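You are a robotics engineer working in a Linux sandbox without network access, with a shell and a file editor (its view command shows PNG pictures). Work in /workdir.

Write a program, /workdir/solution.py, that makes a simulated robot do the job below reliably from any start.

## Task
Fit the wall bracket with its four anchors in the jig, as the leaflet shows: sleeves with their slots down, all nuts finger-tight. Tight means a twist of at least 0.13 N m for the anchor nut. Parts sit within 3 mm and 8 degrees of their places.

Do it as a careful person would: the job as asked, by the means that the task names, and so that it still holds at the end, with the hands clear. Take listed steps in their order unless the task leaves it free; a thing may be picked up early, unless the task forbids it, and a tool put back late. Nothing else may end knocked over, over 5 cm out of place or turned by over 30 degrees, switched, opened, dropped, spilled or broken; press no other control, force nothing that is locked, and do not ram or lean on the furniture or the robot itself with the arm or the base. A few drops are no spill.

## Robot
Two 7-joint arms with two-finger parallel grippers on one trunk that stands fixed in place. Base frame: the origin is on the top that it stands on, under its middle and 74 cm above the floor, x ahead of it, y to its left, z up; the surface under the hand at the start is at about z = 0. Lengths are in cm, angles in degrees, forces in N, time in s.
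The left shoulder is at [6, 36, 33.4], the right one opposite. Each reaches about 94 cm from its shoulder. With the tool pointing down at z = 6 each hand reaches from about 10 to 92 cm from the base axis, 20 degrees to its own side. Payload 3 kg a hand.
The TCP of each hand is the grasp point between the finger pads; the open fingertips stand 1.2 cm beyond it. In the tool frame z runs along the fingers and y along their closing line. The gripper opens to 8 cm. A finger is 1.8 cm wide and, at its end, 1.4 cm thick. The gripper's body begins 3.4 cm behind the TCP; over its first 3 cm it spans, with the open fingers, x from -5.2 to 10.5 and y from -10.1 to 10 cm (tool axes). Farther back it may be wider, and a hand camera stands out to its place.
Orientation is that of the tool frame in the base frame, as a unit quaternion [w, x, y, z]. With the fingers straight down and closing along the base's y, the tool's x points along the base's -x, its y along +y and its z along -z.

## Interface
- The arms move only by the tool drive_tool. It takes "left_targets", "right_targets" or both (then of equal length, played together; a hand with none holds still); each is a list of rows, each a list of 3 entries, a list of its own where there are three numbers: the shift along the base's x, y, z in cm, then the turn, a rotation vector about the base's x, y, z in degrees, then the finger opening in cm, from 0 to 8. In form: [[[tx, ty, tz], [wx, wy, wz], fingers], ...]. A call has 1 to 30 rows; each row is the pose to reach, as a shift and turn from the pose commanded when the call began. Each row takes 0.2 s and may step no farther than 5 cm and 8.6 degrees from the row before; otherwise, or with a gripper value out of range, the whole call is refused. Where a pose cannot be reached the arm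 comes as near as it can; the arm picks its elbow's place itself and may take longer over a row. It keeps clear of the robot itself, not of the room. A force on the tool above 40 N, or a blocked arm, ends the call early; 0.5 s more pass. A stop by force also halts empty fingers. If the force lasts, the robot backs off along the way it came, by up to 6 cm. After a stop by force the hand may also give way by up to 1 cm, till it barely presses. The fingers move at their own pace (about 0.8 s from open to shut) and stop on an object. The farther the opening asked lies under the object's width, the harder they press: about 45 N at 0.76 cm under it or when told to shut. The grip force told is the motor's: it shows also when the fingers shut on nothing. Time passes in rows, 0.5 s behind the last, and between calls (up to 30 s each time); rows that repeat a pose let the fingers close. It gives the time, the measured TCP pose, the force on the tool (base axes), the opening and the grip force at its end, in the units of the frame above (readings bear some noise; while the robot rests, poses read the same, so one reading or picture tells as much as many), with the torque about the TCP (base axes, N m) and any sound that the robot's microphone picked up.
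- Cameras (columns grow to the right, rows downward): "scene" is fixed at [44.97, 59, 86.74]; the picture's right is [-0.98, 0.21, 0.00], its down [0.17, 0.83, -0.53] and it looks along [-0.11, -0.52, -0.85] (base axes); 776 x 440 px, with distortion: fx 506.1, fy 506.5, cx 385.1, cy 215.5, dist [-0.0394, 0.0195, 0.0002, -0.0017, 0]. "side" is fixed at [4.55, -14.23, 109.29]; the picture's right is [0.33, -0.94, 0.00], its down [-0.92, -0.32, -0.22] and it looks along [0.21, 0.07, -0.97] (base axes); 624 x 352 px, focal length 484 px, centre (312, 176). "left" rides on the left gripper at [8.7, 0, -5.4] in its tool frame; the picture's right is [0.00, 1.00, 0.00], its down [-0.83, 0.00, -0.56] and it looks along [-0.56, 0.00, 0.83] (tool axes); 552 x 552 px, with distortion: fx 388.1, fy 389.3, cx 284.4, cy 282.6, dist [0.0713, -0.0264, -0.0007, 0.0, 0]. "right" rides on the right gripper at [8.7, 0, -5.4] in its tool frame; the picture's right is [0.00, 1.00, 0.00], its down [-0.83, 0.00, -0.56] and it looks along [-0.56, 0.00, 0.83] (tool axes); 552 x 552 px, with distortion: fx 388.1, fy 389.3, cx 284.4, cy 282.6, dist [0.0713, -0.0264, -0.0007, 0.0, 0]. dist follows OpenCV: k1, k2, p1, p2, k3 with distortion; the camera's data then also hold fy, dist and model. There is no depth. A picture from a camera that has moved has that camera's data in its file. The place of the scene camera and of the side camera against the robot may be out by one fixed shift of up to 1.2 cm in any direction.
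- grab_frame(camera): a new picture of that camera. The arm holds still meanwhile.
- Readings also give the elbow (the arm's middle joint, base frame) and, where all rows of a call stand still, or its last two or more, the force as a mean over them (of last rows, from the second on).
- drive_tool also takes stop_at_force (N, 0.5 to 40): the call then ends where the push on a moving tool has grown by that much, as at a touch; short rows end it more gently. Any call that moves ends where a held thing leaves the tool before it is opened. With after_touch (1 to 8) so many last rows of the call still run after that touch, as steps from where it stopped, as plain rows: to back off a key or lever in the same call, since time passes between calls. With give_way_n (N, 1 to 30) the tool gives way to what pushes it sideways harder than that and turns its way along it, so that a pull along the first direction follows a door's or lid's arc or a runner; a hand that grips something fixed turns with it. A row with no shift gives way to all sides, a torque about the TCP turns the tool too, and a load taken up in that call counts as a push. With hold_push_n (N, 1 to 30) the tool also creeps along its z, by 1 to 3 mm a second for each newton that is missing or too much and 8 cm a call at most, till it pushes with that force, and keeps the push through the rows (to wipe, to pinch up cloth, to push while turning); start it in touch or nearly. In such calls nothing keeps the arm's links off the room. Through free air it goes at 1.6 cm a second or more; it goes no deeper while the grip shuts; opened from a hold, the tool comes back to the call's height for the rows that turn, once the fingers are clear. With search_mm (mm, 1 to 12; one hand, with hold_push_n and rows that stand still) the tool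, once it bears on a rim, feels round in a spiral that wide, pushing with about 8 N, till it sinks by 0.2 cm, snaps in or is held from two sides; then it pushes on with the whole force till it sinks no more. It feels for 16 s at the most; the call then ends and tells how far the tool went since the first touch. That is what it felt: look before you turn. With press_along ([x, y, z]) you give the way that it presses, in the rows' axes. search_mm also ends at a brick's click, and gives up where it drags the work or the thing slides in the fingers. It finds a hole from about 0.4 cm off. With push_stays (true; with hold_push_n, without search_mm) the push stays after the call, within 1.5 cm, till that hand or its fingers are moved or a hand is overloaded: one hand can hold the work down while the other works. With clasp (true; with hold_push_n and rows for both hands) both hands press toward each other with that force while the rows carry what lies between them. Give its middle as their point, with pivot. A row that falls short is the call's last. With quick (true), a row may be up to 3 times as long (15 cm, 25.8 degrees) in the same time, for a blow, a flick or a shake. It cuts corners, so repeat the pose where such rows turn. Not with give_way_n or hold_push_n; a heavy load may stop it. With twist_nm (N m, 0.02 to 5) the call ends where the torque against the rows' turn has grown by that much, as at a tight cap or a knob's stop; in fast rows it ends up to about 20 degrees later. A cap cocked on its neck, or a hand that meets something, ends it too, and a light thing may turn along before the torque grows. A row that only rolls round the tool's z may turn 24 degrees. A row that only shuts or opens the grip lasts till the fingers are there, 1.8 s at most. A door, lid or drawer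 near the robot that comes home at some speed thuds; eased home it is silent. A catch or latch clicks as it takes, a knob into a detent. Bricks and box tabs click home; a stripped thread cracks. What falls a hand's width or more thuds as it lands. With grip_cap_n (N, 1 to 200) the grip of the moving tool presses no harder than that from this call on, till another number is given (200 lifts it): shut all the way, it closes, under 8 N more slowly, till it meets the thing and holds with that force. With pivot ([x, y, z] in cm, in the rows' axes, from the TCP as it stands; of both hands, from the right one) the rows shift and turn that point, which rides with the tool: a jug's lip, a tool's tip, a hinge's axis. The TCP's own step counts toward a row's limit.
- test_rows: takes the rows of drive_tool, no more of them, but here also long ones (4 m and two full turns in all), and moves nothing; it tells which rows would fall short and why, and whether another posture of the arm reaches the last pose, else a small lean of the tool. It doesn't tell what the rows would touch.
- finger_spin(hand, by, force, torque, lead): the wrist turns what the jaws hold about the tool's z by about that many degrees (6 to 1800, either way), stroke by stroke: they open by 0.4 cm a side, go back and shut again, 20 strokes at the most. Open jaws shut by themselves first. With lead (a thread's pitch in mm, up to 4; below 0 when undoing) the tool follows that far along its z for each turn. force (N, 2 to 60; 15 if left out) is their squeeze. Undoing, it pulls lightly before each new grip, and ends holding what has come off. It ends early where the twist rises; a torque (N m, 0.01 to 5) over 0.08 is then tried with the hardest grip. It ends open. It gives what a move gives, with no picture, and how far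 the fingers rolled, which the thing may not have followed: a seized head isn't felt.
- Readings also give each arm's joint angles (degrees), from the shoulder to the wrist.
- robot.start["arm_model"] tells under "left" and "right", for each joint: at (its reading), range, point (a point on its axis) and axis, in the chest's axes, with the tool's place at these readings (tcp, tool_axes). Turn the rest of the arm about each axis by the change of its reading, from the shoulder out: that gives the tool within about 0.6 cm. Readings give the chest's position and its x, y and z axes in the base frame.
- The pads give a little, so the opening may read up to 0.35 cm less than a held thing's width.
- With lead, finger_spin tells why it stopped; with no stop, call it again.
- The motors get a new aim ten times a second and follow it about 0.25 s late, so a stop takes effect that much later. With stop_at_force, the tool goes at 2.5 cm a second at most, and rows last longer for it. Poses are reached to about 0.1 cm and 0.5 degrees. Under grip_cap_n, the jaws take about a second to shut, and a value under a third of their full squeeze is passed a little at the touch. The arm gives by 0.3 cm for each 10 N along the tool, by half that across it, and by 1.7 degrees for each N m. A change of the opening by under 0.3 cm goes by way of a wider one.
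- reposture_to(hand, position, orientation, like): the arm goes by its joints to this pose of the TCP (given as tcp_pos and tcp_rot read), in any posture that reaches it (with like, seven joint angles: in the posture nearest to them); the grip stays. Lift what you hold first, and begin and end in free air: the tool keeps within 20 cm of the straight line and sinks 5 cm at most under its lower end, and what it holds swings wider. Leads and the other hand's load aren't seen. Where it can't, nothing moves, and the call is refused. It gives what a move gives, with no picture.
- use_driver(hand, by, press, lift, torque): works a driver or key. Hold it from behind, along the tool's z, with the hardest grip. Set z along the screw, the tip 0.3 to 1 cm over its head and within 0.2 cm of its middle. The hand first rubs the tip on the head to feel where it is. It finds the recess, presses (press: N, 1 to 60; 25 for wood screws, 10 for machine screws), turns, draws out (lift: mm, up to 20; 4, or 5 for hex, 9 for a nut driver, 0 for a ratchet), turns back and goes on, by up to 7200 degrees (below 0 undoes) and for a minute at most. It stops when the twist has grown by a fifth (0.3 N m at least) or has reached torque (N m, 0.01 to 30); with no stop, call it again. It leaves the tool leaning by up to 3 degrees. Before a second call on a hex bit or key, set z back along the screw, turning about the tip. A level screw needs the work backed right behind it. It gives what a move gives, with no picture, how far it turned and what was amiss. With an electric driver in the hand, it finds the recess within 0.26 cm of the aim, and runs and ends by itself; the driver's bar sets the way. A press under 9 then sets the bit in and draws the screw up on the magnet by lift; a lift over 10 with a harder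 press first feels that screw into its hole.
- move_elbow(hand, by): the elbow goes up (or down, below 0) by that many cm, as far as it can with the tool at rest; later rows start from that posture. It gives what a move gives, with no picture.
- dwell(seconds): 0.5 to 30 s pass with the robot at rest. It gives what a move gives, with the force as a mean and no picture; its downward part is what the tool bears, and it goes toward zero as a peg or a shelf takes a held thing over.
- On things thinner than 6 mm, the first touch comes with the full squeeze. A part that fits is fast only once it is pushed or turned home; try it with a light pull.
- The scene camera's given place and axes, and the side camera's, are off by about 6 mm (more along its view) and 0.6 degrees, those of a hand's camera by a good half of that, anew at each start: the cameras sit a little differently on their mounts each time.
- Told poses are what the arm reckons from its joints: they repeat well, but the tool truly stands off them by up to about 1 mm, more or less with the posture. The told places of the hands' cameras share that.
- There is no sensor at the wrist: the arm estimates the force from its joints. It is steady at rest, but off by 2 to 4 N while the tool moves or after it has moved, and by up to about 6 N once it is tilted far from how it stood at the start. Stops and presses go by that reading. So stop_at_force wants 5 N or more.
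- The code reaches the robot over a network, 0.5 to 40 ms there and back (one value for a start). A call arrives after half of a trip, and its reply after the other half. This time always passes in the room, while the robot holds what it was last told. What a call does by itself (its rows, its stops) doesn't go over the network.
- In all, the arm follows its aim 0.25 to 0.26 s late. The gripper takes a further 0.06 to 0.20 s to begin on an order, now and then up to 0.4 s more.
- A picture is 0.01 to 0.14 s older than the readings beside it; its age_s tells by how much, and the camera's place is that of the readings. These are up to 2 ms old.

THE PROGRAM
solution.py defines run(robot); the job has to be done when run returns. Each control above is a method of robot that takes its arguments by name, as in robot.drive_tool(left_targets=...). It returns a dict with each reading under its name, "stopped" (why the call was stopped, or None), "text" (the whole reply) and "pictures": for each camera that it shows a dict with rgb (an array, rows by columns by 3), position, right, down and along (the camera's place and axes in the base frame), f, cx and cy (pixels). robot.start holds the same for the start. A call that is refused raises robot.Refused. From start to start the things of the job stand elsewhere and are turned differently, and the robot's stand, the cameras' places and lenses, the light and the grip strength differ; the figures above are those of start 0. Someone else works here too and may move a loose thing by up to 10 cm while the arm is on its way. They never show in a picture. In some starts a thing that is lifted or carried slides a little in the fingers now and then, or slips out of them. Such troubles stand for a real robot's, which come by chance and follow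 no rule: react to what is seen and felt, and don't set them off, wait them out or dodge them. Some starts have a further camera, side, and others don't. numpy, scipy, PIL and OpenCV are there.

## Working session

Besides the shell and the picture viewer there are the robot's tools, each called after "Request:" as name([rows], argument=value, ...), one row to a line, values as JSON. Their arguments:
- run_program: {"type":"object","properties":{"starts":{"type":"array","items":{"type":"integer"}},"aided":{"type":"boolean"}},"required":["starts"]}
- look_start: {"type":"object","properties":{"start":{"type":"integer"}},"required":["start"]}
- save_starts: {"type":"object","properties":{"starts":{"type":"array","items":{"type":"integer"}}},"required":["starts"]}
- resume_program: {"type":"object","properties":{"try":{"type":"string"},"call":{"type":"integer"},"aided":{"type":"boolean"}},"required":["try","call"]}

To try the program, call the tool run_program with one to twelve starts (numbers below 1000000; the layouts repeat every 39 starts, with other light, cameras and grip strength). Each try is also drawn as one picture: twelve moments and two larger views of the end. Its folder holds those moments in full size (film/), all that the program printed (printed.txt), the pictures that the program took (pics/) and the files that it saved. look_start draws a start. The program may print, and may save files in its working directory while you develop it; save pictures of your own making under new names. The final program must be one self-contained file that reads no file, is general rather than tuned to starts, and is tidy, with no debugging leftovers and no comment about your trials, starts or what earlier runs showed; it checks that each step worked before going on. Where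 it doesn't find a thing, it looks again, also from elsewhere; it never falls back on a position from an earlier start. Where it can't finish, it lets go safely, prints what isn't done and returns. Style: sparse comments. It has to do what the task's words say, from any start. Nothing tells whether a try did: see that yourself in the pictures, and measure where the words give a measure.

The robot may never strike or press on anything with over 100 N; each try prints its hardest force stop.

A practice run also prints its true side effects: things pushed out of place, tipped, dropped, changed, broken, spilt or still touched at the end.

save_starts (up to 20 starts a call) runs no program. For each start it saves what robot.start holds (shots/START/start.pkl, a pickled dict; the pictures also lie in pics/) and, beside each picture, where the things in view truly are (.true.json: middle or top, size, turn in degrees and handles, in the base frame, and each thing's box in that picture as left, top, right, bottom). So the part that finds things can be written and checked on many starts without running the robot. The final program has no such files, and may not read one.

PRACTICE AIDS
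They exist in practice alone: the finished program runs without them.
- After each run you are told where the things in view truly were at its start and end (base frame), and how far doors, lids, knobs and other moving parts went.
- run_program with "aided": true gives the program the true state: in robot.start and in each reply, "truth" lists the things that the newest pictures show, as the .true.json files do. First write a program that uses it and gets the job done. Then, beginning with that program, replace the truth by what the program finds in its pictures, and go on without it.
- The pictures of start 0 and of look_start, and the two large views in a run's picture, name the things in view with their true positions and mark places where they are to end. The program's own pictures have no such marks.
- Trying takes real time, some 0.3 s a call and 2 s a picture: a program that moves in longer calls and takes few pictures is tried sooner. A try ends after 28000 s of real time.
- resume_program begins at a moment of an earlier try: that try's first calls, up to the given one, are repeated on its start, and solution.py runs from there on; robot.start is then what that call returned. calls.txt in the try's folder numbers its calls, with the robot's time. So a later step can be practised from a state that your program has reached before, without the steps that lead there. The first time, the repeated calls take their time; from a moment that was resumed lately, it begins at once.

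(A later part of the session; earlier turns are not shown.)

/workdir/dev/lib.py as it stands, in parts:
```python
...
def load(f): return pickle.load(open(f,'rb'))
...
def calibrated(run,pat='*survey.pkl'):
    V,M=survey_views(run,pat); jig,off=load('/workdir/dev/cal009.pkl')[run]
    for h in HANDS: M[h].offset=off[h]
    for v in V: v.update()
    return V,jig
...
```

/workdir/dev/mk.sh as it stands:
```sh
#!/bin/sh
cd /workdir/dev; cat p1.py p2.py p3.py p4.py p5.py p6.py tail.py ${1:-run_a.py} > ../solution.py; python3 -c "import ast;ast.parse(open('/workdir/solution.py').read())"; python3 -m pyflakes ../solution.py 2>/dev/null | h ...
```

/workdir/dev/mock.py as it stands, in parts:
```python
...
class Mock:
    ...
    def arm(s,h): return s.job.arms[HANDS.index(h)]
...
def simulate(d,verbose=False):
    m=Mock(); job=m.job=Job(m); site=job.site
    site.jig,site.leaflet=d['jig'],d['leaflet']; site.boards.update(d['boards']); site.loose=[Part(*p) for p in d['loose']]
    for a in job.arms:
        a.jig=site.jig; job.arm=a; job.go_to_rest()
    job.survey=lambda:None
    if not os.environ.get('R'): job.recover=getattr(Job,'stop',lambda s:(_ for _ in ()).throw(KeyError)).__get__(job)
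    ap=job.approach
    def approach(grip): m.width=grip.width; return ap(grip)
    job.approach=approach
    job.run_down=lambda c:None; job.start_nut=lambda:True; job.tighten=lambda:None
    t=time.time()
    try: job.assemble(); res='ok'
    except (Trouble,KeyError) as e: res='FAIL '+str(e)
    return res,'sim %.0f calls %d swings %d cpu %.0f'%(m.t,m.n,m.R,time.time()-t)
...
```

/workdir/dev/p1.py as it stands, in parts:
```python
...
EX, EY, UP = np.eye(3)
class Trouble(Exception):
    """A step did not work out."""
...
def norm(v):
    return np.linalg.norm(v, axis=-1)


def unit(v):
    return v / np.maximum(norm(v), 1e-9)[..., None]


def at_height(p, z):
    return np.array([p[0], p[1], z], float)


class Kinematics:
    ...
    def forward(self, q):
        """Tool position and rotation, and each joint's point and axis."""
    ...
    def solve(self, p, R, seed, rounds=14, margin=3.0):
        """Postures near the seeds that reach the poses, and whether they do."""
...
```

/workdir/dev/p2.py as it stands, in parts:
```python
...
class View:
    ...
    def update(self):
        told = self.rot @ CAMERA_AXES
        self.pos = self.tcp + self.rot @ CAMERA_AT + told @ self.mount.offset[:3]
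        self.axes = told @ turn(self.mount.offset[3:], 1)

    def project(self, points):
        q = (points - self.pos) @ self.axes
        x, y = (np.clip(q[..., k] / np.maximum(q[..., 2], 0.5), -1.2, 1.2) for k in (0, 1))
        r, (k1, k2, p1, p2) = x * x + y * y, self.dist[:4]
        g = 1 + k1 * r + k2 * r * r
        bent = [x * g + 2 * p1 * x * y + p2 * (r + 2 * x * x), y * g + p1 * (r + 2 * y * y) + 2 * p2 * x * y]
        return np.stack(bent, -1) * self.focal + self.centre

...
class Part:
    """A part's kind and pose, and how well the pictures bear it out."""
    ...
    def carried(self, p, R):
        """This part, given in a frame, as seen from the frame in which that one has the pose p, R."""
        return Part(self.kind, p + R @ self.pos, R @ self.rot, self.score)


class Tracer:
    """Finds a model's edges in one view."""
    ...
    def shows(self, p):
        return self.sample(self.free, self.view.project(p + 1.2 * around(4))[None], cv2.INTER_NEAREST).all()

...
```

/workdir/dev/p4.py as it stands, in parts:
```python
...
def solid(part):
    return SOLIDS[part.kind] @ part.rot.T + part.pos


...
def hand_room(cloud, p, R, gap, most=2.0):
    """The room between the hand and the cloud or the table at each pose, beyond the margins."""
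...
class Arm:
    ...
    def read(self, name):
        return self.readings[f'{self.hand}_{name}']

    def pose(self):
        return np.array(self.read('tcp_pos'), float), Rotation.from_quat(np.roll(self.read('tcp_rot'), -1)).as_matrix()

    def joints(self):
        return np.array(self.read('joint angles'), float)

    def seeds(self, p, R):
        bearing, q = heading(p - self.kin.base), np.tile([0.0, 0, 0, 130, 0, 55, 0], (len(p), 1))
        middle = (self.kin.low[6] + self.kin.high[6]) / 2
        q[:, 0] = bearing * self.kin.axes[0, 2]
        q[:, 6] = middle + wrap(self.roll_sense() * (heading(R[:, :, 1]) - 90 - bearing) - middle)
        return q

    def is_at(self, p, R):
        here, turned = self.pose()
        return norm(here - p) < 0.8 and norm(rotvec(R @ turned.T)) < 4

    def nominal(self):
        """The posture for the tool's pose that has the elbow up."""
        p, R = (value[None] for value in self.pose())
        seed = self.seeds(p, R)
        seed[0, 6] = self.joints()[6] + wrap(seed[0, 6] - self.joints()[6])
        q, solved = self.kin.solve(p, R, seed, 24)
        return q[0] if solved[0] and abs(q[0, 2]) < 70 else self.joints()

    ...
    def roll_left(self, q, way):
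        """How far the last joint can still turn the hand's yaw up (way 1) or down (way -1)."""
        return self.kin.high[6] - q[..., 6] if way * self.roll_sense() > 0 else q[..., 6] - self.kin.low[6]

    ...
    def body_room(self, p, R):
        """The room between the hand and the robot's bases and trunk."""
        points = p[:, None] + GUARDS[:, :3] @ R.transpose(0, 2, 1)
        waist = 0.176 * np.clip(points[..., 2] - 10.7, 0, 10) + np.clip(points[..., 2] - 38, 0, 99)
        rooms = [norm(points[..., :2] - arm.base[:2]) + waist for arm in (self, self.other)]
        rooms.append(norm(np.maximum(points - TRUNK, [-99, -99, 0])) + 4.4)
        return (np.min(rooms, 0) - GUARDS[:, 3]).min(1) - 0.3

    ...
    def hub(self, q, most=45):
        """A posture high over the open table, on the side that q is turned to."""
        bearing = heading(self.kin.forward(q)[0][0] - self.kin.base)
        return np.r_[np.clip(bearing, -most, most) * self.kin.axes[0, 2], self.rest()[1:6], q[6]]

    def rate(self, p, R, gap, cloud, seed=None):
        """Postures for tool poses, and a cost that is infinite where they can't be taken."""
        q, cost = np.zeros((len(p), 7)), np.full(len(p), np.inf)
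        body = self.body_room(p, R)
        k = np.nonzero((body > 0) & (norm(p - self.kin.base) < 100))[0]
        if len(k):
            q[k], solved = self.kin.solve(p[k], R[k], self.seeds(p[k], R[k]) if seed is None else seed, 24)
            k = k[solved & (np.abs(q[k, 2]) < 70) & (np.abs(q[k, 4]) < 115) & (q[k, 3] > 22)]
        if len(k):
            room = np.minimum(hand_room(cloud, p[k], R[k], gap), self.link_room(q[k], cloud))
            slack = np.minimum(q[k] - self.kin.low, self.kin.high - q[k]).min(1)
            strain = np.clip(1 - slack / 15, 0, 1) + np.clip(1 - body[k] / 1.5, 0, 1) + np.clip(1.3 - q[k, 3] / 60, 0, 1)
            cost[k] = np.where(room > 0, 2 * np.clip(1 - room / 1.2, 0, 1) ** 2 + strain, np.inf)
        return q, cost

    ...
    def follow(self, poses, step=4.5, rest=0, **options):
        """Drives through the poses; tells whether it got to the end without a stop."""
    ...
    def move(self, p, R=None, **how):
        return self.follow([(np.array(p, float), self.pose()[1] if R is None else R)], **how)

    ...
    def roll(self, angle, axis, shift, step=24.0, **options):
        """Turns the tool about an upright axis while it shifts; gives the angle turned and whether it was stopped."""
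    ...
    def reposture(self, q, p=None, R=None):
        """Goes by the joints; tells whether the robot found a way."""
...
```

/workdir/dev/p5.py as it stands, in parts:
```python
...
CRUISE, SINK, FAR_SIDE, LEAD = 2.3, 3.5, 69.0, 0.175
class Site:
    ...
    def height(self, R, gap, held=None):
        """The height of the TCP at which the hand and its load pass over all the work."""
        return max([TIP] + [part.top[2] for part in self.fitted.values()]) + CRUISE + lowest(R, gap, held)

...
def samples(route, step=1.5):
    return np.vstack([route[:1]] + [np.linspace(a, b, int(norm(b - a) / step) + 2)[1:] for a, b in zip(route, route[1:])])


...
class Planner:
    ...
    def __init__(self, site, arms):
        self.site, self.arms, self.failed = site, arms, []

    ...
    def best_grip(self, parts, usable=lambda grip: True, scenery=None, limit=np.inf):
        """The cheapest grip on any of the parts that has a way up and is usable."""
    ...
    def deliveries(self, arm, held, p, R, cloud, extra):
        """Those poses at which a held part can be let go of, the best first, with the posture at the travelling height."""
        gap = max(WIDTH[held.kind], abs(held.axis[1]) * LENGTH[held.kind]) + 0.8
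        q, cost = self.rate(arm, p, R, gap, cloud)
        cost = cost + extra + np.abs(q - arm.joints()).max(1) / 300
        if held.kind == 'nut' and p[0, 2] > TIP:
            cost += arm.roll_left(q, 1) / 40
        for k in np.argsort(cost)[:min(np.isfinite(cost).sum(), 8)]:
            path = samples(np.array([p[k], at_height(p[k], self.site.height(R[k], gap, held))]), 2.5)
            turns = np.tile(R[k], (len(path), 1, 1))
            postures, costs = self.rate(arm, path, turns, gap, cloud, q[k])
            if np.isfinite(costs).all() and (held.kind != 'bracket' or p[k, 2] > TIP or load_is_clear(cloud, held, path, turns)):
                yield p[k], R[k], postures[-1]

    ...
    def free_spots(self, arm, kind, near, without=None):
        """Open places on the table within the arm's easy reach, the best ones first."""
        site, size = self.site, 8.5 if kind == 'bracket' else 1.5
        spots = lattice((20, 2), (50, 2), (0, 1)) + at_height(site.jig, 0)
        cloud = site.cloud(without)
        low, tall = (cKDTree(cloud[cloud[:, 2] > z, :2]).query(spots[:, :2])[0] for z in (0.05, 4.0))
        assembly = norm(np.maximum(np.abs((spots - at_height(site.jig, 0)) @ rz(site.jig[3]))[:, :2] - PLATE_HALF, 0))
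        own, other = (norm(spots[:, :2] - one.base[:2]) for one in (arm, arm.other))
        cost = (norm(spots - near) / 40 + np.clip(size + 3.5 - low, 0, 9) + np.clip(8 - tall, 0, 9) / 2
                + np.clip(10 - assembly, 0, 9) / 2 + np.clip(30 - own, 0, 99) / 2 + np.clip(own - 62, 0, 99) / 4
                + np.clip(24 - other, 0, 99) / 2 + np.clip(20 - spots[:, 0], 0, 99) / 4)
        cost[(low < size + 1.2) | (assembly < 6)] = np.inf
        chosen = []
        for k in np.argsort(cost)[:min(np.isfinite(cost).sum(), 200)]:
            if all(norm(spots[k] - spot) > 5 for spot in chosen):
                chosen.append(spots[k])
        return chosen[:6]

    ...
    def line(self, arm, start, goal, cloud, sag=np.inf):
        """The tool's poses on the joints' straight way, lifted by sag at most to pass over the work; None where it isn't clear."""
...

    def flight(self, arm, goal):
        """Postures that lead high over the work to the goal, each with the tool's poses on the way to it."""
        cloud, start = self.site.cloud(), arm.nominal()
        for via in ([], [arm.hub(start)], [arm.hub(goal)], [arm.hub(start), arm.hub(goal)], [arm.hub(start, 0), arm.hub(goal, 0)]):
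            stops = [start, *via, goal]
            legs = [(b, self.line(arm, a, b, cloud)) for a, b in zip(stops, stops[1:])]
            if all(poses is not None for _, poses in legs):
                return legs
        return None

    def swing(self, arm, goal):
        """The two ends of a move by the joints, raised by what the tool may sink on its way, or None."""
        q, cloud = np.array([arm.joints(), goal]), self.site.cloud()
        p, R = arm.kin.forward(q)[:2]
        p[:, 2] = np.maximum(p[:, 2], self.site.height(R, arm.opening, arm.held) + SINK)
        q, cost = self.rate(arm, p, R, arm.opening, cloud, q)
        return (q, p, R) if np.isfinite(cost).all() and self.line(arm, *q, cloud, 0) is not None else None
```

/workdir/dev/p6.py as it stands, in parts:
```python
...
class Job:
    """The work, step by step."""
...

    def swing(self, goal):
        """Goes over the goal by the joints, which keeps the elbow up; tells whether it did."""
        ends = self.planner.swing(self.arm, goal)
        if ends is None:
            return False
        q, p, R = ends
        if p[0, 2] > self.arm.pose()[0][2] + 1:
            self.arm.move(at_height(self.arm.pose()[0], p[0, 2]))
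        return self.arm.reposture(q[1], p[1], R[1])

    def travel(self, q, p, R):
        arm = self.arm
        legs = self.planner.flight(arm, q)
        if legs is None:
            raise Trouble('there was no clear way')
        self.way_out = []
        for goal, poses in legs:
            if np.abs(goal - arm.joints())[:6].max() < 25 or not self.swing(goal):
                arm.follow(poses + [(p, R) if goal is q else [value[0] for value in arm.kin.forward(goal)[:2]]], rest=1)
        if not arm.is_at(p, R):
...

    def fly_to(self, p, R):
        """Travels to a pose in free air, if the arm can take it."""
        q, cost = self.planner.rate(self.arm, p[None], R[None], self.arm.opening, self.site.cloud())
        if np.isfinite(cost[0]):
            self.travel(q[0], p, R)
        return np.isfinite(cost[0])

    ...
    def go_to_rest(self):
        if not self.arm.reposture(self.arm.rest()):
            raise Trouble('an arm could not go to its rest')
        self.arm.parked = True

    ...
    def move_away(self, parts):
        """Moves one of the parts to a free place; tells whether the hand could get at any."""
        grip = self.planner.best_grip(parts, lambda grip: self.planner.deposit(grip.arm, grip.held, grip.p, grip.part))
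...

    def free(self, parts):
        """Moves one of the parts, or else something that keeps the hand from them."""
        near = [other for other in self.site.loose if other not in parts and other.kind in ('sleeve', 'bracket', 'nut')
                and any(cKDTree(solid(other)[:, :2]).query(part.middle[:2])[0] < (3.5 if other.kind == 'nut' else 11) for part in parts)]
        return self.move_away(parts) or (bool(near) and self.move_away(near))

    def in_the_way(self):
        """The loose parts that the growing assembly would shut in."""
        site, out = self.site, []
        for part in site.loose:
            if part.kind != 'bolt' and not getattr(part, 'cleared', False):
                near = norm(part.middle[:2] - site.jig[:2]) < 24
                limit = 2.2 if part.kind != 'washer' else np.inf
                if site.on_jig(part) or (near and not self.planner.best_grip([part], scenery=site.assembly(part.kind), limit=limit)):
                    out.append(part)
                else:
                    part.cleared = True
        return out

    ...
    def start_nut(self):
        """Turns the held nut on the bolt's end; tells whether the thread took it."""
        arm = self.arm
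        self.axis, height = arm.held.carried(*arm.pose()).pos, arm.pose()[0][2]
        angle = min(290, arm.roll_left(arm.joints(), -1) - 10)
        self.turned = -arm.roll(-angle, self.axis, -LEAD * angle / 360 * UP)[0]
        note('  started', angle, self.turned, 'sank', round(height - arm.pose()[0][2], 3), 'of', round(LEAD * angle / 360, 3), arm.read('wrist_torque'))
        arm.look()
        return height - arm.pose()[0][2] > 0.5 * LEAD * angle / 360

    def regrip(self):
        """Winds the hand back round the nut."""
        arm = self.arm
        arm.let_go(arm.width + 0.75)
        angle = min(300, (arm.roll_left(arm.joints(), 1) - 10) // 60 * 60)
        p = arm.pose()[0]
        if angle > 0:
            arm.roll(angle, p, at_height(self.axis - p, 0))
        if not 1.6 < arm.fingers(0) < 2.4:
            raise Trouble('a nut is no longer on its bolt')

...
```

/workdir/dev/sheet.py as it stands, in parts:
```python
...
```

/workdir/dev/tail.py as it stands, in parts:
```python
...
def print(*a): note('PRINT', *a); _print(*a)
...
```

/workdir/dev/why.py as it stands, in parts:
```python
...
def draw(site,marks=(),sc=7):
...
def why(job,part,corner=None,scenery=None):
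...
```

```bash
cd /workdir/dev; cat m2.txt | sed 's/cost \([0-9.]*\).*/c\1/; s/ s0\...>/>/' | grep -v "pitch 0 c[01]\|pitch -\?[12]0 c[01]" | cut -c1-150 | awk '!/MOCK/ || n++<3'; V=1 python3 mock.py 19 > /tmp/o.txt; grep -n -m1 -B22 "MOCK" /tmp/o.txt | cut -c1-170
```

```text
===== 32
set aside sleeve [44.04 -6.    5.2 ] pitch 0
pick left <sleeve [23.09 48.75  2.92] y0 t0> yaw 36 pitch 30 c2.58
pick left <sleeve [44.88 40.4   0.85] y22 t89> yaw -158 pitch 0 c4.93
pick left <nut [  2.   -10.62   0.55] y39 t0> yaw -51 pitch 30 c1.74
set aside nut [ 36.11 -10.04   1.59] pitch 30
32 ok sim 410 calls 286 swings 32 cpu 13
===== 33
set aside sleeve [24.02  5.98  5.2 ] pitch 0
pick left <sleeve [38.8  14.45  0.8 ] y0 t89> yaw 0 pitch 42 c2.96
pick right <washer [ 29.29 -44.66   2.14] y0 t0> yaw -240 pitch 0 c2.15
set aside nut [24.06  5.96  1.7 ] pitch -20
33 ok sim 434 calls 294 swings 37 cpu 17
===== 36
set aside sleeve [37.95 15.92  5.2 ] pitch 0
pick left <nut [ 30.64 -11.72   1.42] y25 t4> yaw -5 pitch 0 c2.0
set aside nut [49.99 31.99  1.66] pitch -4
pick left <sleeve [35.81  8.8   0.82] y1 t90> yaw -179 pitch 25 c7.5
set aside sleeve [38.56 36.99  2.  ] pitch 25
set aside sleeve [37.95  5.92  5.2 ] pitch 0
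pick left <nut [29.86 -1.73  0.86] y3 t90> yaw -87 pitch 0 c7.41
set aside nut [45.95 37.92  2.74] pitch 0
pick right <sleeve [37.95 35.92  0.8 ] y-120 t90> yaw -120 pitch 42 c1.0
pick left <washer [ 26.41 -41.45   2.11] y0 t0> yaw 88 pitch 0 c2.05
   MOCK unreachable [ 27.62 -40.29  17.36] [  74.21   82.95   -0.35    6.      0.35   91.24 -191.47]
   MOCK unreachable [ 28.82 -38.58  17.84] [  73.03   82.89   -0.65    6.      0.65   93.59 -185.52]
   MOCK unreachable [ 29.72 -36.72  18.19] [  71.98   82.99   -1.1     6.      1.09   96.19 -180.22]
pick left <washer [ 23.46 -31.91   2.14] y0 t0> yaw -32 pitch 0 c3.42
Traceback (most recent call last):
  File "/workdir/dev/mock.py", line 56, in <module>
    print('=====',k); print(k,*simulate(D[k]))
                               ~~~~~~~~^^^^^^
  File "/workdir/dev/mock.py", line 40, in simulate
    try: job.assemble(); res='ok'
         ~~~~~~~~~~~~^^
  File "p6.py", line 438, in assemble
    self.advance(kinds[0])
    ~~~~~~~~~~~~^^^^^^^^^^
  File "p6.py", line 413, in advance
    self.install(corner)
    ~~~~~~~~~~~~^^^^^^^^
  File "p6.py", line 349, in install
    if self.lower(corner) and (kind != 'nut' or self.start_nut()):
       ~~~~~~~~~~^^^^^^^^
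  File "p6.py", line 334, in lower
    p, R = self.line_up(corner)
           ~~~~~~~~~~~~^^^^^^^^
  File "p6.py", line 326, in line_up
    self.travel(q, at_height(p - aside * unit(at_height(R[:, 0], 0)), self.site.height(R, arm.opening, arm.held)), R)
    ~~~~~~~~~~~^^^^^^^^^^^^^^^^^^^^^^^^^^^^^^^^^^^^^^^^^^^^^^^^^^^^^^^^^^^^^^^^^^^^^^^^^^^^^^^^^^^^^^^^^^^^^^^^^^^^^^
  File "p6.py", line 71, in travel
    if np.abs(goal - arm.joints())[:6].max() < 25 or not self.swing(goal):
                                                         ~~~~~~~~~~^^^^^^
  File "p6.py", line 56, in swing
    ends = self.planner.swing(self.arm, goal)
  File "p5.py", line 282, in swing
    q, c
              ~~~~~~~~~^^^^^^^^^^^^^^^^^^^^^^^^^^^^^^^^^^
  File "p5.py", line 140, in rate
    q, c
              ~~~~~~~~^^^^^^^^^^^^^^^^^^^^^^^^
  File "p4.py", line 187, in rate
    q[k], solved = self.kin.solve(p[k], R[k], self.seeds(p[k], R[k]) if seed is None else seed, 24)
                   ~~~~~~~~~~~~~~^^^^^^^^^^^^^^^^^^^^^^^^^^^^^^^^^^^^^^^^^^^^^^^^^^^^^^^^^^^^^^^^^^
  File "p1.py", line 87, in solve
    q = np.array(np.broadcast_to(seed, (len(p), 7)), float)
                 ~~~~~~~~~~~~~~~^^^^^^^^^^^^^^^^^^^
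ValueError: operands could not be broadcast together with remapped shapes [original->remapped]: (2,7)  and requested shape (1,7)
394-  seen <nut [ 22.15 -10.57   0.42] y4 t0 s0.90> [0. 0. 0.]
395-  call left drive_tool 431.3 [ 22.13 -10.58   2.09] 3.26 [0.0, 0.0, 0.0] [109.29  33.72 -30.33 136.39  25.62  14.66  62.98] 
396-  call left drive_tool 432.8 [ 22.13 -10.58   1.49] 3.26 [0.0, 0.0, 0.0] [108.44  34.57 -29.33 136.01  26.16  14.04  62.65] 
397-  call left drive_tool 433.5 [ 22.13 -10.58   1.49] 1.86 [0.0, 0.0, 0.0] [108.44  34.57 -29.33 136.01  26.16  14.04  62.65] 
398-  call left drive_tool 435.6 [ 22.13 -10.58  17.26] 1.86 [0.0, 0.0, 0.0] [136.37  10.71 -62.69 140.1   -0.56  32.96  79.17] 
399-set aside nut [20.07  1.94  1.57] pitch -10
400-  call left drive_tool 440.3 [21.25 -0.85 17.47] 1.86 [0.0, 0.0, 0.0] [133.08 -20.2  -70.34 152.77 -24.68  40.37 -50.1 ] 
401-  call left drive_tool 442.4 [20.07  1.94 17.26] 1.86 [0.0, 0.0, 0.0] [132.92 -35.47 -75.78 156.37 -37.01  45.45 -89.18] 
402-  call left drive_tool 443.7 [20.07  1.94  3.37] 1.86 [0.0, 0.0, 0.0] [ 164.    -46.99 -117.83  150.26  -71.65   36.02  -70.14] 
403-  call left drive_tool 446.2 [20.07  1.94  1.34] 1.86 [0.0, 0.0, 0.0] [ 164.    -53.76 -119.82  148.18  -79.19   39.67  -66.59] 
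404-  call left drive_tool 446.9 [20.07  1.94  1.34] 2.66 [0.0, 0.0, 0.0] [ 164.    -53.76 -119.82  148.18  -79.19   39.67  -66.59] 
405-  call left drive_tool 449.0 [20.07  1.94 17.03] 2.66 [0.0, 0.0, 0.0] [138.34 -50.41 -82.16 154.48 -52.59  55.41 -78.25] 
406-pick left <nut [20.05  1.94  0.5 ] y180 t0 s0.00> yaw -90 pitch 0 cost 0.21 [ 67.59 -13.17  -0.   161.41  -0.    31.76 -22.41]
407-  call left drive_tool 452.5 [20.05  1.94 17.04] 3.26 [0.0, 0.0, 0.0] [127.28 -27.58 -66.67 158.91 -40.94  40.44   6.66] 
408-  test every row is in reach
409-  seen <nut [20.05  1.94  0.5 ] y180 t0 s0.90> [0. 0. 0.]
410-  call left drive_tool 454.0 [20.05  1.94  4.55] 3.26 [0.0, 0.0, 0.0] [ 164.    -43.9  -113.44  152.1   -81.65   40.01   32.12] 
411-  seen <nut [20.05  1.94  0.5 ] y180 t0 s0.90> [0. 0. 0.]
412-  call left drive_tool 455.3 [20.05  1.94  1.95] 3.26 [0.0, 0.0, 0.0] [ 164.    -53.74 -115.96  149.91  -90.7    46.46   35.55] 
413-  call left drive_tool 456.8 [20.05  1.94  1.35] 3.26 [0.0, 0.0, 0.0] [ 164.    -55.71 -116.55  149.43  -92.43   47.7    36.05] 
414-  call left drive_tool 457.5 [20.05  1.94  1.35] 1.86 [0.0, 0.0, 0.0] [ 164.    -55.71 -116.55  149.43  -92.43   47.7    36.05] 
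415-  call left drive_tool 459.6 [20.05  1.94 17.04] 1.86 [0.0, 0.0, 0.0] [139.64 -51.37 -79.68 155.92 -63.54  59.14  21.76] 
416:   MOCK unreachable [ 25.5  -10.18  18.02] [164.   -61.71 -91.05 130.91 -68.46  71.12  94.18]
```

```bash
cd /workdir/dev; python3 - <<'E'
s=open('p5.py').read()
s=s[:s.index('    def flight(self, arm, goal):')]+'''    def flight(self, arm, goal):
        """Tool poses that lead high over the work to a posture, or None."""
        cloud, start = self.site.cloud(), arm.nominal()
        for via in ([], [arm.hub(start)], [arm.hub(goal)], [arm.hub(start), arm.hub(goal)], [arm.hub(start, 0), arm.hub(goal, 0)]):
            stops = [start, *via, goal]
            legs = [self.line(arm, a, b, cloud) for a, b in zip(stops, stops[1:])]
            if all(leg is not None for leg in legs):
                return sum(legs, [])
        return None

    def aloft(self, arm, q, cloud):
        """A posture and its pose over that of q, high enough for a move by the joints, or None."""
        p, R = arm.kin.forward(q)[:2]
        p[:, 2] = np.maximum(p[:, 2], self.site.height(R, arm.opening, arm.held) + SINK)
        for out in (0, 5, -5):
            place = p + out * unit(at_height(p[0] - arm.base, 0))
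            posture, solved = arm.kin.solve(place, R, q, 24)
            if solved[0] and arm.body_room(place, R)[0] > 0 and hand_room(cloud, place, R, arm.opening)[0] > 0:
                return posture[0], place[0], R[0]
        return None

    def swing(self, arm, goal):
        """The two ends of a clear move by the joints, or None."""
        cloud = self.site.cloud()
        ends = [self.aloft(arm, q, cloud) for q in (arm.joints(), goal)]
        return ends if all(ends) and self.line(arm, ends[0][0], ends[1][0], cloud, 0) is not None else None
'''
s=s.replace("cost += arm.roll_left(q, 1) / 40","cost += arm.roll_left(q, 1) / 50")
open('p5.py','w').write(s)
s=open('p4.py').read()
s=s.replace('''            k = k[solved & (np.abs(q[k, 2]) < 70) & (np.abs(q[k, 4]) < 115) & (q[k, 3] > 22)]''','''            rolls = np.minimum(self.roll_left(q[k], 1), self.roll_left(q[k], -1))
            k = k[solved & (np.abs(q[k, 2]) < 70) & (np.abs(q[k, 4]) < 115) & (q[k, 3] > 22) & (rolls > 12)]''')
s=s.replace('''self.seeds(p[k], R[k]) if seed is None else seed, 24)''','''self.seeds(p[k], R[k]) if seed is None else seed, 24)''')
open('p4.py','w').write(s)
s=open('p6.py').read()
a=s.index('    def swing(self, goal):'); b=s.index('    def fly_to(self, p, R):')
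s=s[:a]+'''    def swing(self, goal):
        """Goes over the goal by the joints, which keeps the elbow up; tells whether it did."""
        ends = self.planner.swing(self.arm, goal)
        if ends and norm(ends[0][1] - self.arm.pose()[0]) > 1.2:
            self.arm.move(ends[0][1])
        return bool(ends) and self.arm.reposture(*ends[1])

    def travel(self, q, p, R):
        arm, self.way_out = self.arm, []
        change = np.abs(q - arm.joints())
        if (change[:6].max() > 25 or change[6] > 70) and not self.swing(q) and change[:6].max() > 40 and self.swing(arm.hub(q)):
            self.swing(q)
        if not arm.is_at(p, R):
            poses = self.planner.flight(arm, q)
            if poses is None:
                raise Trouble('there was no clear way')
            arm.follow(poses + [(p, R)], rest=1)

'''+s[b:]
open('p6.py','w').write(s)
E
cat > mm.sh <<'E'
#!/bin/bash
L=("$@"); n=${#L[@]}; h=$(( (n+1)/2 ))
(python3 mock.py ${L[@]:0:$h} > m1.txt 2>&1 &  python3 mock.py ${L[@]:$h} > m2.txt 2>&1; wait); cat m1.txt m2.txt | sed 's/cost \([0-9.]*\).*/c\1/; s/ s0\...>/>/' | grep -v "pitch 0 c[01]\|pitch -\?[12]0 c[01]" | cut -c1-150 | awk '/=====/{n=0} !/MOCK/ || n++<2' | grep "${G:-.}"
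E
G="MOCK\|ok\|FAIL\|Error\|Trying" ./mm.sh 3 10 14 19 20 32 33 36 37; python3 why.py 4 | tail -40 | cut -c1-200
```

```text
3 ok sim 445 calls 299 swings 41 cpu 17
10 ok sim 444 calls 316 swings 37 cpu 11
14 ok sim 473 calls 318 swings 44 cpu 25
19 ok sim 467 calls 318 swings 37 cpu 26
20 ok sim 427 calls 298 swings 39 cpu 11
32 ok sim 413 calls 291 swings 36 cpu 13
33 ok sim 427 calls 292 swings 37 cpu 14
36 ok sim 519 calls 358 swings 49 cpu 16
37 ok sim 410 calls 279 swings 37 cpu 11
===== 4Traceback (most recent call last):
  File "/workdir/dev/why.py", line 34, in <module>
    sheet(ims,'/tmp/w.png',2,1.0,sys.argv[1:])
    ~~~~~^^^^^^^^^^^^^^^^^^^^^^^^^^^^^^^^^^^^^
  File "/workdir/dev/sheet.py", line 3, in sheet
    h=max(i.shape[0] for i in ims); w=max(i.shape[1] for i in ims)
ValueError: max() iterable argument is empty
```

```bash
cd /workdir/dev; cat > /tmp/w4.py <<'E'
from why import *
D=load('sites.pkl'); d=D[4]
m=Mock(); job=m.job=Job(m); site=job.site; lib.note=lambda *a:None
site.jig,site.leaflet=d['jig'],d['leaflet']; site.boards.update(d['boards']); site.loose=[Part(*p) for p in d['loose']]
for a in job.arms: a.jig=site.jig; job.arm=a; job.go_to_rest()
print(site.jig,site.boards,site.loose)
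P=[p for p in site.loose if p.lying]
for p in P: why(job,p,0)
im=draw(site,[p.middle for p in P],12); cv2.imwrite('/tmp/w.png',im[200:650,350:1000,::-1])
E
PYTHONPATH=. python3 /tmp/w4.py | cut -c1-220 | head -50; ls /workdir/runs/009_start82/pics | head -3; ls /workdir/runs/009_start82 | head -30
```

```text
000_left.json
000_left.png
000_right.json
calls.txt
film
film.png
log.txt
pics
printed.txt
reach.pkl
snap_001_left_first.pkl
snap_002_left_cal.pkl
snap_003_left_cal.pkl
snap_004_left_cal.pkl
snap_005_left_cal.pkl
snap_006_left_cal.pkl
snap_007_left_cal.pkl
snap_008_left_cal.pkl
snap_009_left_survey.pkl
snap_010_left_survey.pkl
snap_011_left_survey.pkl
snap_012_left_survey.pkl
snap_013_left_survey.pkl
snap_014_left_survey.pkl
snap_015_left_survey.pkl
snap_016_left_survey.pkl
snap_017_left_survey.pkl
snap_018_left_survey.pkl
snap_019_right_cal.pkl
snap_020_right_cal.pkl
snap_021_right_cal.pkl
snap_022_right_cal.pkl
snap_023_right_cal.pklTraceback (most recent call last):
  File "/tmp/w4.py", line 1, in <module>
    from why import *
  File "/workdir/dev/why.py", line 1, in <module>
    from mock import *
  File "/workdir/dev/mock.py", line 1, in <module>
    from lib import *
  File "/workdir/dev/lib.py", line 3, in <module>
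    from sheet import sheet
  File "/workdir/dev/sheet.py", line 1, in <module>
    import sys,cv2,numpy as np,glob,pickle
ModuleNotFoundError: No module named 'cv2'
```

```bash
cd /workdir/dev; cp /tmp/w4.py w4.py; python3 w4.py | cut -c1-220 | head -40
```

```text
[31.96 18.06  0.04  0.1 ] {'washers': array([18.9 , -1.69, -0.02, 36.03]), 'pegs': array([35.54, 43.5 , -0.14,  0.02]), 'rack': array([24.06, 40.02, -0.11, -6.85])} [<bolt [24.96 47.49  5.8 ] y0 t0 s0.59>, <bolt [23.16 3
WHY <sleeve [35.67 31.3   0.73] y17 t90 s0.58>
```

View /tmp/w.png

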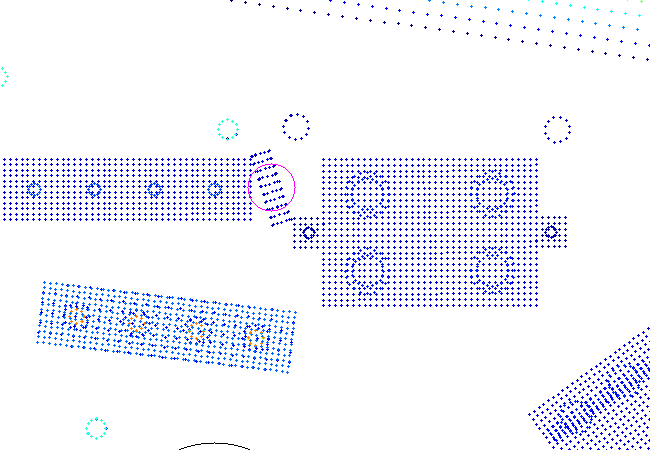

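```bash
cd /workdir/dev; cat > v4.py <<'E'
from lib import *
V,jig=calibrated('../runs/009_start82')
p=np.array([35.67,31.3,.73]); V=sorted([v for v in V if Tracer(v).shows(p)],key=lambda v:norm(v.pos-p))[:2]
ims=[]
for v in V:
    c=v.project(p).astype(int); im=cv2.getRectSubPix(v.rgb,(150,150),tuple(map(float,c))); ims.append(cv2.resize(im,None,fx=3.5,fy=3.5,interpolation=cv2.INTER_CUBIC))
cv2.imwrite('/tmp/v.png',np.hstack(ims)[...,::-1])
E
python3 v4.py
```

```text
(no output)
```

View /tmp/v.png

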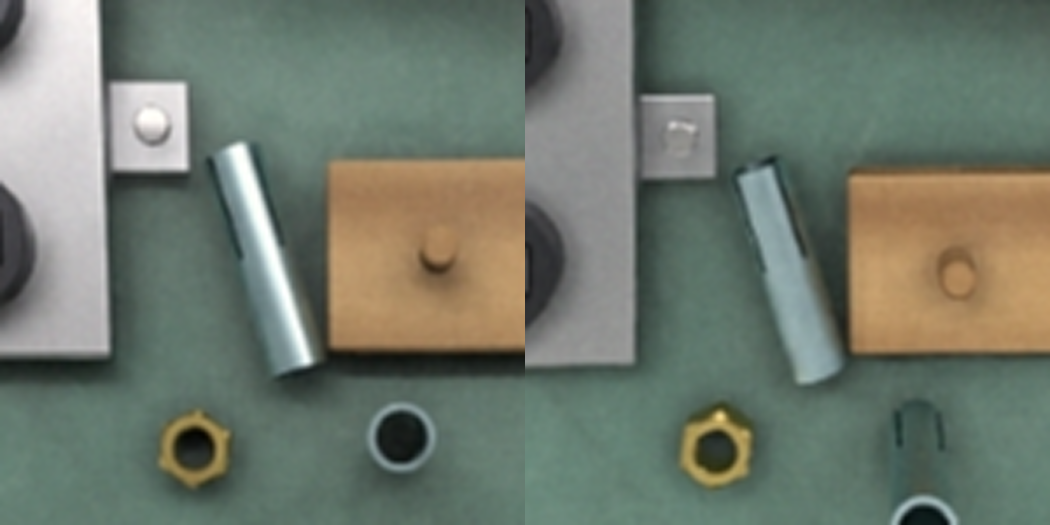

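```bash
cd /workdir/dev; python3 - <<'E'
s=open('p6.py').read()
a=s.index('    def free(self, parts):'); b=s.index('    def in_the_way(self):')
s=s[:a]+'''    def free(self, parts):
        """Moves one of the parts, or else something that keeps the hand from them."""
        if self.move_away(parts):
            return True
        movable = [part for part in self.site.loose if part not in parts and (part.kind != 'bolt' or part.lying)]
        staying = [part for part in self.site.loose if part not in movable] + list(self.site.fitted.values())
        grip = self.planner.best_grip(parts, scenery=staying)
        if grip is None:
            return False
        path = samples(grip.route)
        blockers = [part for part in movable if hand_room(solid(part), path, np.tile(grip.R, (len(path), 1, 1)), grip.gap).min() <= 0]
        self.planner.shunned.append(grip.part.middle)
        return bool(blockers) and self.move_away(blockers)

'''+s[b:]
open('p6.py','w').write(s)
s=open('p5.py').read()
s=s.replace("self.site, self.arms, self.failed = site, arms, []","self.site, self.arms, self.failed, self.shunned = site, arms, [], []")
s=s.replace('''        cost[(low < size + 1.2) | (assembly < 6)] = np.inf
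''','''        cost[(low < size + 1.2) | (assembly < 6)] = np.inf
        for place in self.shunned:
            cost[norm(spots - place) < 13 + size] = np.inf
''')
open('p5.py','w').write(s)
E
./mm.sh 4 36; ./mk.sh
```

```text
===== 4
set aside nut [41.96  2.06  1.37] pitch 0
set aside sleeve [45.96 42.06  5.2 ] pitch 0
pick right <sleeve [35.67 31.3   0.73] y17 t90> yaw -253 pitch 0 c9.04
set aside sleeve [31.6  -0.89  1.83] pitch 0
pick right <sleeve [29.96  0.06  0.81] y-30 t90> yaw -30 pitch 42 c0.94
pick left <sleeve [15.62 45.85  2.9 ] y-0 t0> yaw 48 pitch 48 c3.3
4 ok sim 460 calls 311 swings 42 cpu 23
===== 36
set aside sleeve [37.95 15.92  5.2 ] pitch 0
pick left <nut [ 30.64 -11.72   1.42] y25 t4> yaw -5 pitch 0 c2.0
set aside nut [49.99 31.99  1.66] pitch -4
pick left <sleeve [35.81  8.8   0.82] y1 t90> yaw -179 pitch 25 c7.5
set aside sleeve [38.56 36.99  2.  ] pitch 25
set aside sleeve [45.95 37.92  5.2 ] pitch 0
pick left <nut [29.86 -1.73  0.86] y3 t90> yaw -87 pitch 0 c7.38
set aside nut [ 17.95 -12.08   2.74] pitch 0
pick left <sleeve [37.95 35.92  0.8 ] y-120 t90> yaw -120 pitch 42 c0.99
pick left <washer [ 26.41 -41.45   2.11] y0 t0> yaw 88 pitch 0 c2.1
pick right <washer [ 27.86 -46.23   2.11] y0 t0> yaw -56 pitch 0 c2.21
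pick left <washer [ 23.46 -31.91   2.14] y0 t0> yaw -32 pitch 0 c3.89
pick left <nut [ 17.95 -12.08   1.05] y-30 t90> yaw -210 pitch 30 c0.76
set aside nut [37.41 11.92  1.44] pitch -12
36 ok sim 530 calls 363 swings 51 cpu 16
```

```bash
cd /workdir/dev; sed -i 's/    job.run_down=lambda c:None; job.start_nut=lambda:True; job.tighten=lambda:None/    lib.EXP=dict(step=6,snug=.06,tight=.2)/; s/try: job.assemble(); res/try: job.assemble(); job.tighten(); res/' mock.py; grep -n "EXP" mock.py; V=1 python3 mock.py 20 > /tmp/o.txt 2>&1; grep "stroke\|started\|tight\|MOCK\|ok\|Error" /tmp/o.txt | cut -c1-150 | awk 'NR<16 || NR>45'; tail -3 /tmp/o.txt | cut -c1-200
```

```text
38:    lib.EXP=dict(step=6,snug=.06,tight=.2)
  started 287.21890434687305 287.21890434687305 sank 0.14 of 0.14 [0.0, 0.0, 0.0]
  stroke 290 -290 False sum 577 [35.17 13.22 11.34] [0.0, 0.0, 0.0] [0.0, 0.0, 0.0] 1.86
  stroke 250 -250 False sum 827 [35.17 13.22 11.22] [0.0, 0.0, 0.0] [0.0, 0.0, 0.0] 1.86
  stroke 290 -290 False sum 1117 [35.17 13.22 11.07] [0.0, 0.0, 0.0] [0.0, 0.0, 0.0] 1.86
  stroke 250 -250 False sum 1367 [35.17 13.22 10.95] [0.0, 0.0, 0.0] [0.0, 0.0, 0.0] 1.86
  stroke 290 -290 False sum 1657 [35.17 13.22 10.81] [0.0, 0.0, 0.0] [0.0, 0.0, 0.0] 1.86
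  stroke 193 -193 False sum 1850 [35.17 13.22 10.72] [0.0, 0.0, 0.0] [0.0, 0.0, 0.0] 1.86
  stroke 168 -168 False sum 2018 [35.17 13.22 10.64] [0.0, 0.0, 0.0] [0.0, 0.0, 0.0] 1.86
  stroke 168 -168 False sum 2186 [35.17 13.22 10.56] [0.0, 0.0, 0.0] [0.0, 0.0, 0.0] 1.86
  stroke 168 -168 False sum 2354 [35.17 13.22 10.47] [0.0, 0.0, 0.0] [0.0, 0.0, 0.0] 1.86
  stroke 168 -168 False sum 2522 [35.17 13.22 10.39] [0.0, 0.0, 0.0] [0.0, 0.0, 0.0] 1.86
  stroke 168 -168 False sum 2690 [35.17 13.22 10.31] [0.0, 0.0, 0.0] [0.0, 0.0, 0.0] 1.86
  stroke 168 -168 False sum 2858 [35.17 13.22 10.23] [0.0, 0.0, 0.0] [0.0, 0.0, 0.0] 1.86
  started 290 290.00000000000006 sank 0.141 of 0.141 [0.0, 0.0, 0.0]
  stroke 249 -249 False sum 539 [35.21  2.82 11.35] [0.0, 0.0, 0.0] [0.0, 0.0, 0.0] 1.86
  stroke 240 -240 False sum 1500 [28.81  2.8  10.84] [0.0, 0.0, 0.0] [0.0, 0.0, 0.0] 1.86
  stroke 240 -240 False sum 1740 [28.81  2.8  10.72] [0.0, 0.0, 0.0] [0.0, 0.0, 0.0] 1.86
  stroke 110 -110 False sum 1850 [28.81  2.8  10.67] [0.0, 0.0, 0.0] [0.0, 0.0, 0.0] 1.86
  stroke 168 -168 False sum 2018 [28.81  2.8  10.59] [0.0, 0.0, 0.0] [0.0, 0.0, 0.0] 1.86
  stroke 168 -168 False sum 2186 [28.81  2.8  10.51] [0.0, 0.0, 0.0] [0.0, 0.0, 0.0] 1.86
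  stroke 168 -168 False sum 2354 [28.81  2.8  10.43] [0.0, 0.0, 0.0] [0.0, 0.0, 0.0] 1.86
  stroke 168 -168 False sum 2522 [28.81  2.8  10.34] [0.0, 0.0, 0.0] [0.0, 0.0, 0.0] 1.86
  stroke 168 -168 False sum 2690 [28.81  2.8  10.26] [0.0, 0.0, 0.0] [0.0, 0.0, 0.0] 1.86
  stroke 168 -168 False sum 2858 [28.81  2.8  10.18] [0.0, 0.0, 0.0] [0.0, 0.0, 0.0] 1.86
  tight 0 -100 False [0.0, 0.0, 0.0] [0.0, 0.0, 0.0] 1.86
  tight 3 -100 False [0.0, 0.0, 0.0] [0.0, 0.0, 0.0] 1.86
  tight 1 -100 False [0.0, 0.0, 0.0] [0.0, 0.0, 0.0] 1.86
  tight 2 -100 False [0.0, 0.0, 0.0] [0.0, 0.0, 0.0] 1.86
20 ok sim 943 calls 539 swings 43 cpu 17
  call right drive_tool 938.2 [28.77 13.2  20.42] 2.66 [0.0, 0.0, 0.0] [122.27  16.69 -58.   127.06  19.91  45.68 118.99] 
  call right reposture_to 942.6 [ 28.5 -62.8  42. ] 2.66 [0.0, 0.0, 0.0] [-50.   -38.22   0.   141.24   0.    76.98  -0.  ] 
20 ok sim 943 calls 539 swings 43 cpu 17
```

```bash
cd /workdir/dev; python3 - <<'E'
s=open('p6.py').read()
s=s.replace('''        self.axis, height = arm.held.carried(*arm.pose()).pos, arm.pose()[0][2]
''','''        height = arm.pose()[0][2]
        self.axis = at_height(arm.held.carried(*arm.pose()).pos, height + 0.08)
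''')
s=s.replace("arm.roll(angle, p, at_height(self.axis - p, 0))","arm.roll(angle, p, self.axis - p - LEAD * min(self.turned / 360, 6) * UP)")
open('p6.py','w').write(s)
E
./mk.sh
```

```text
(no output)
```

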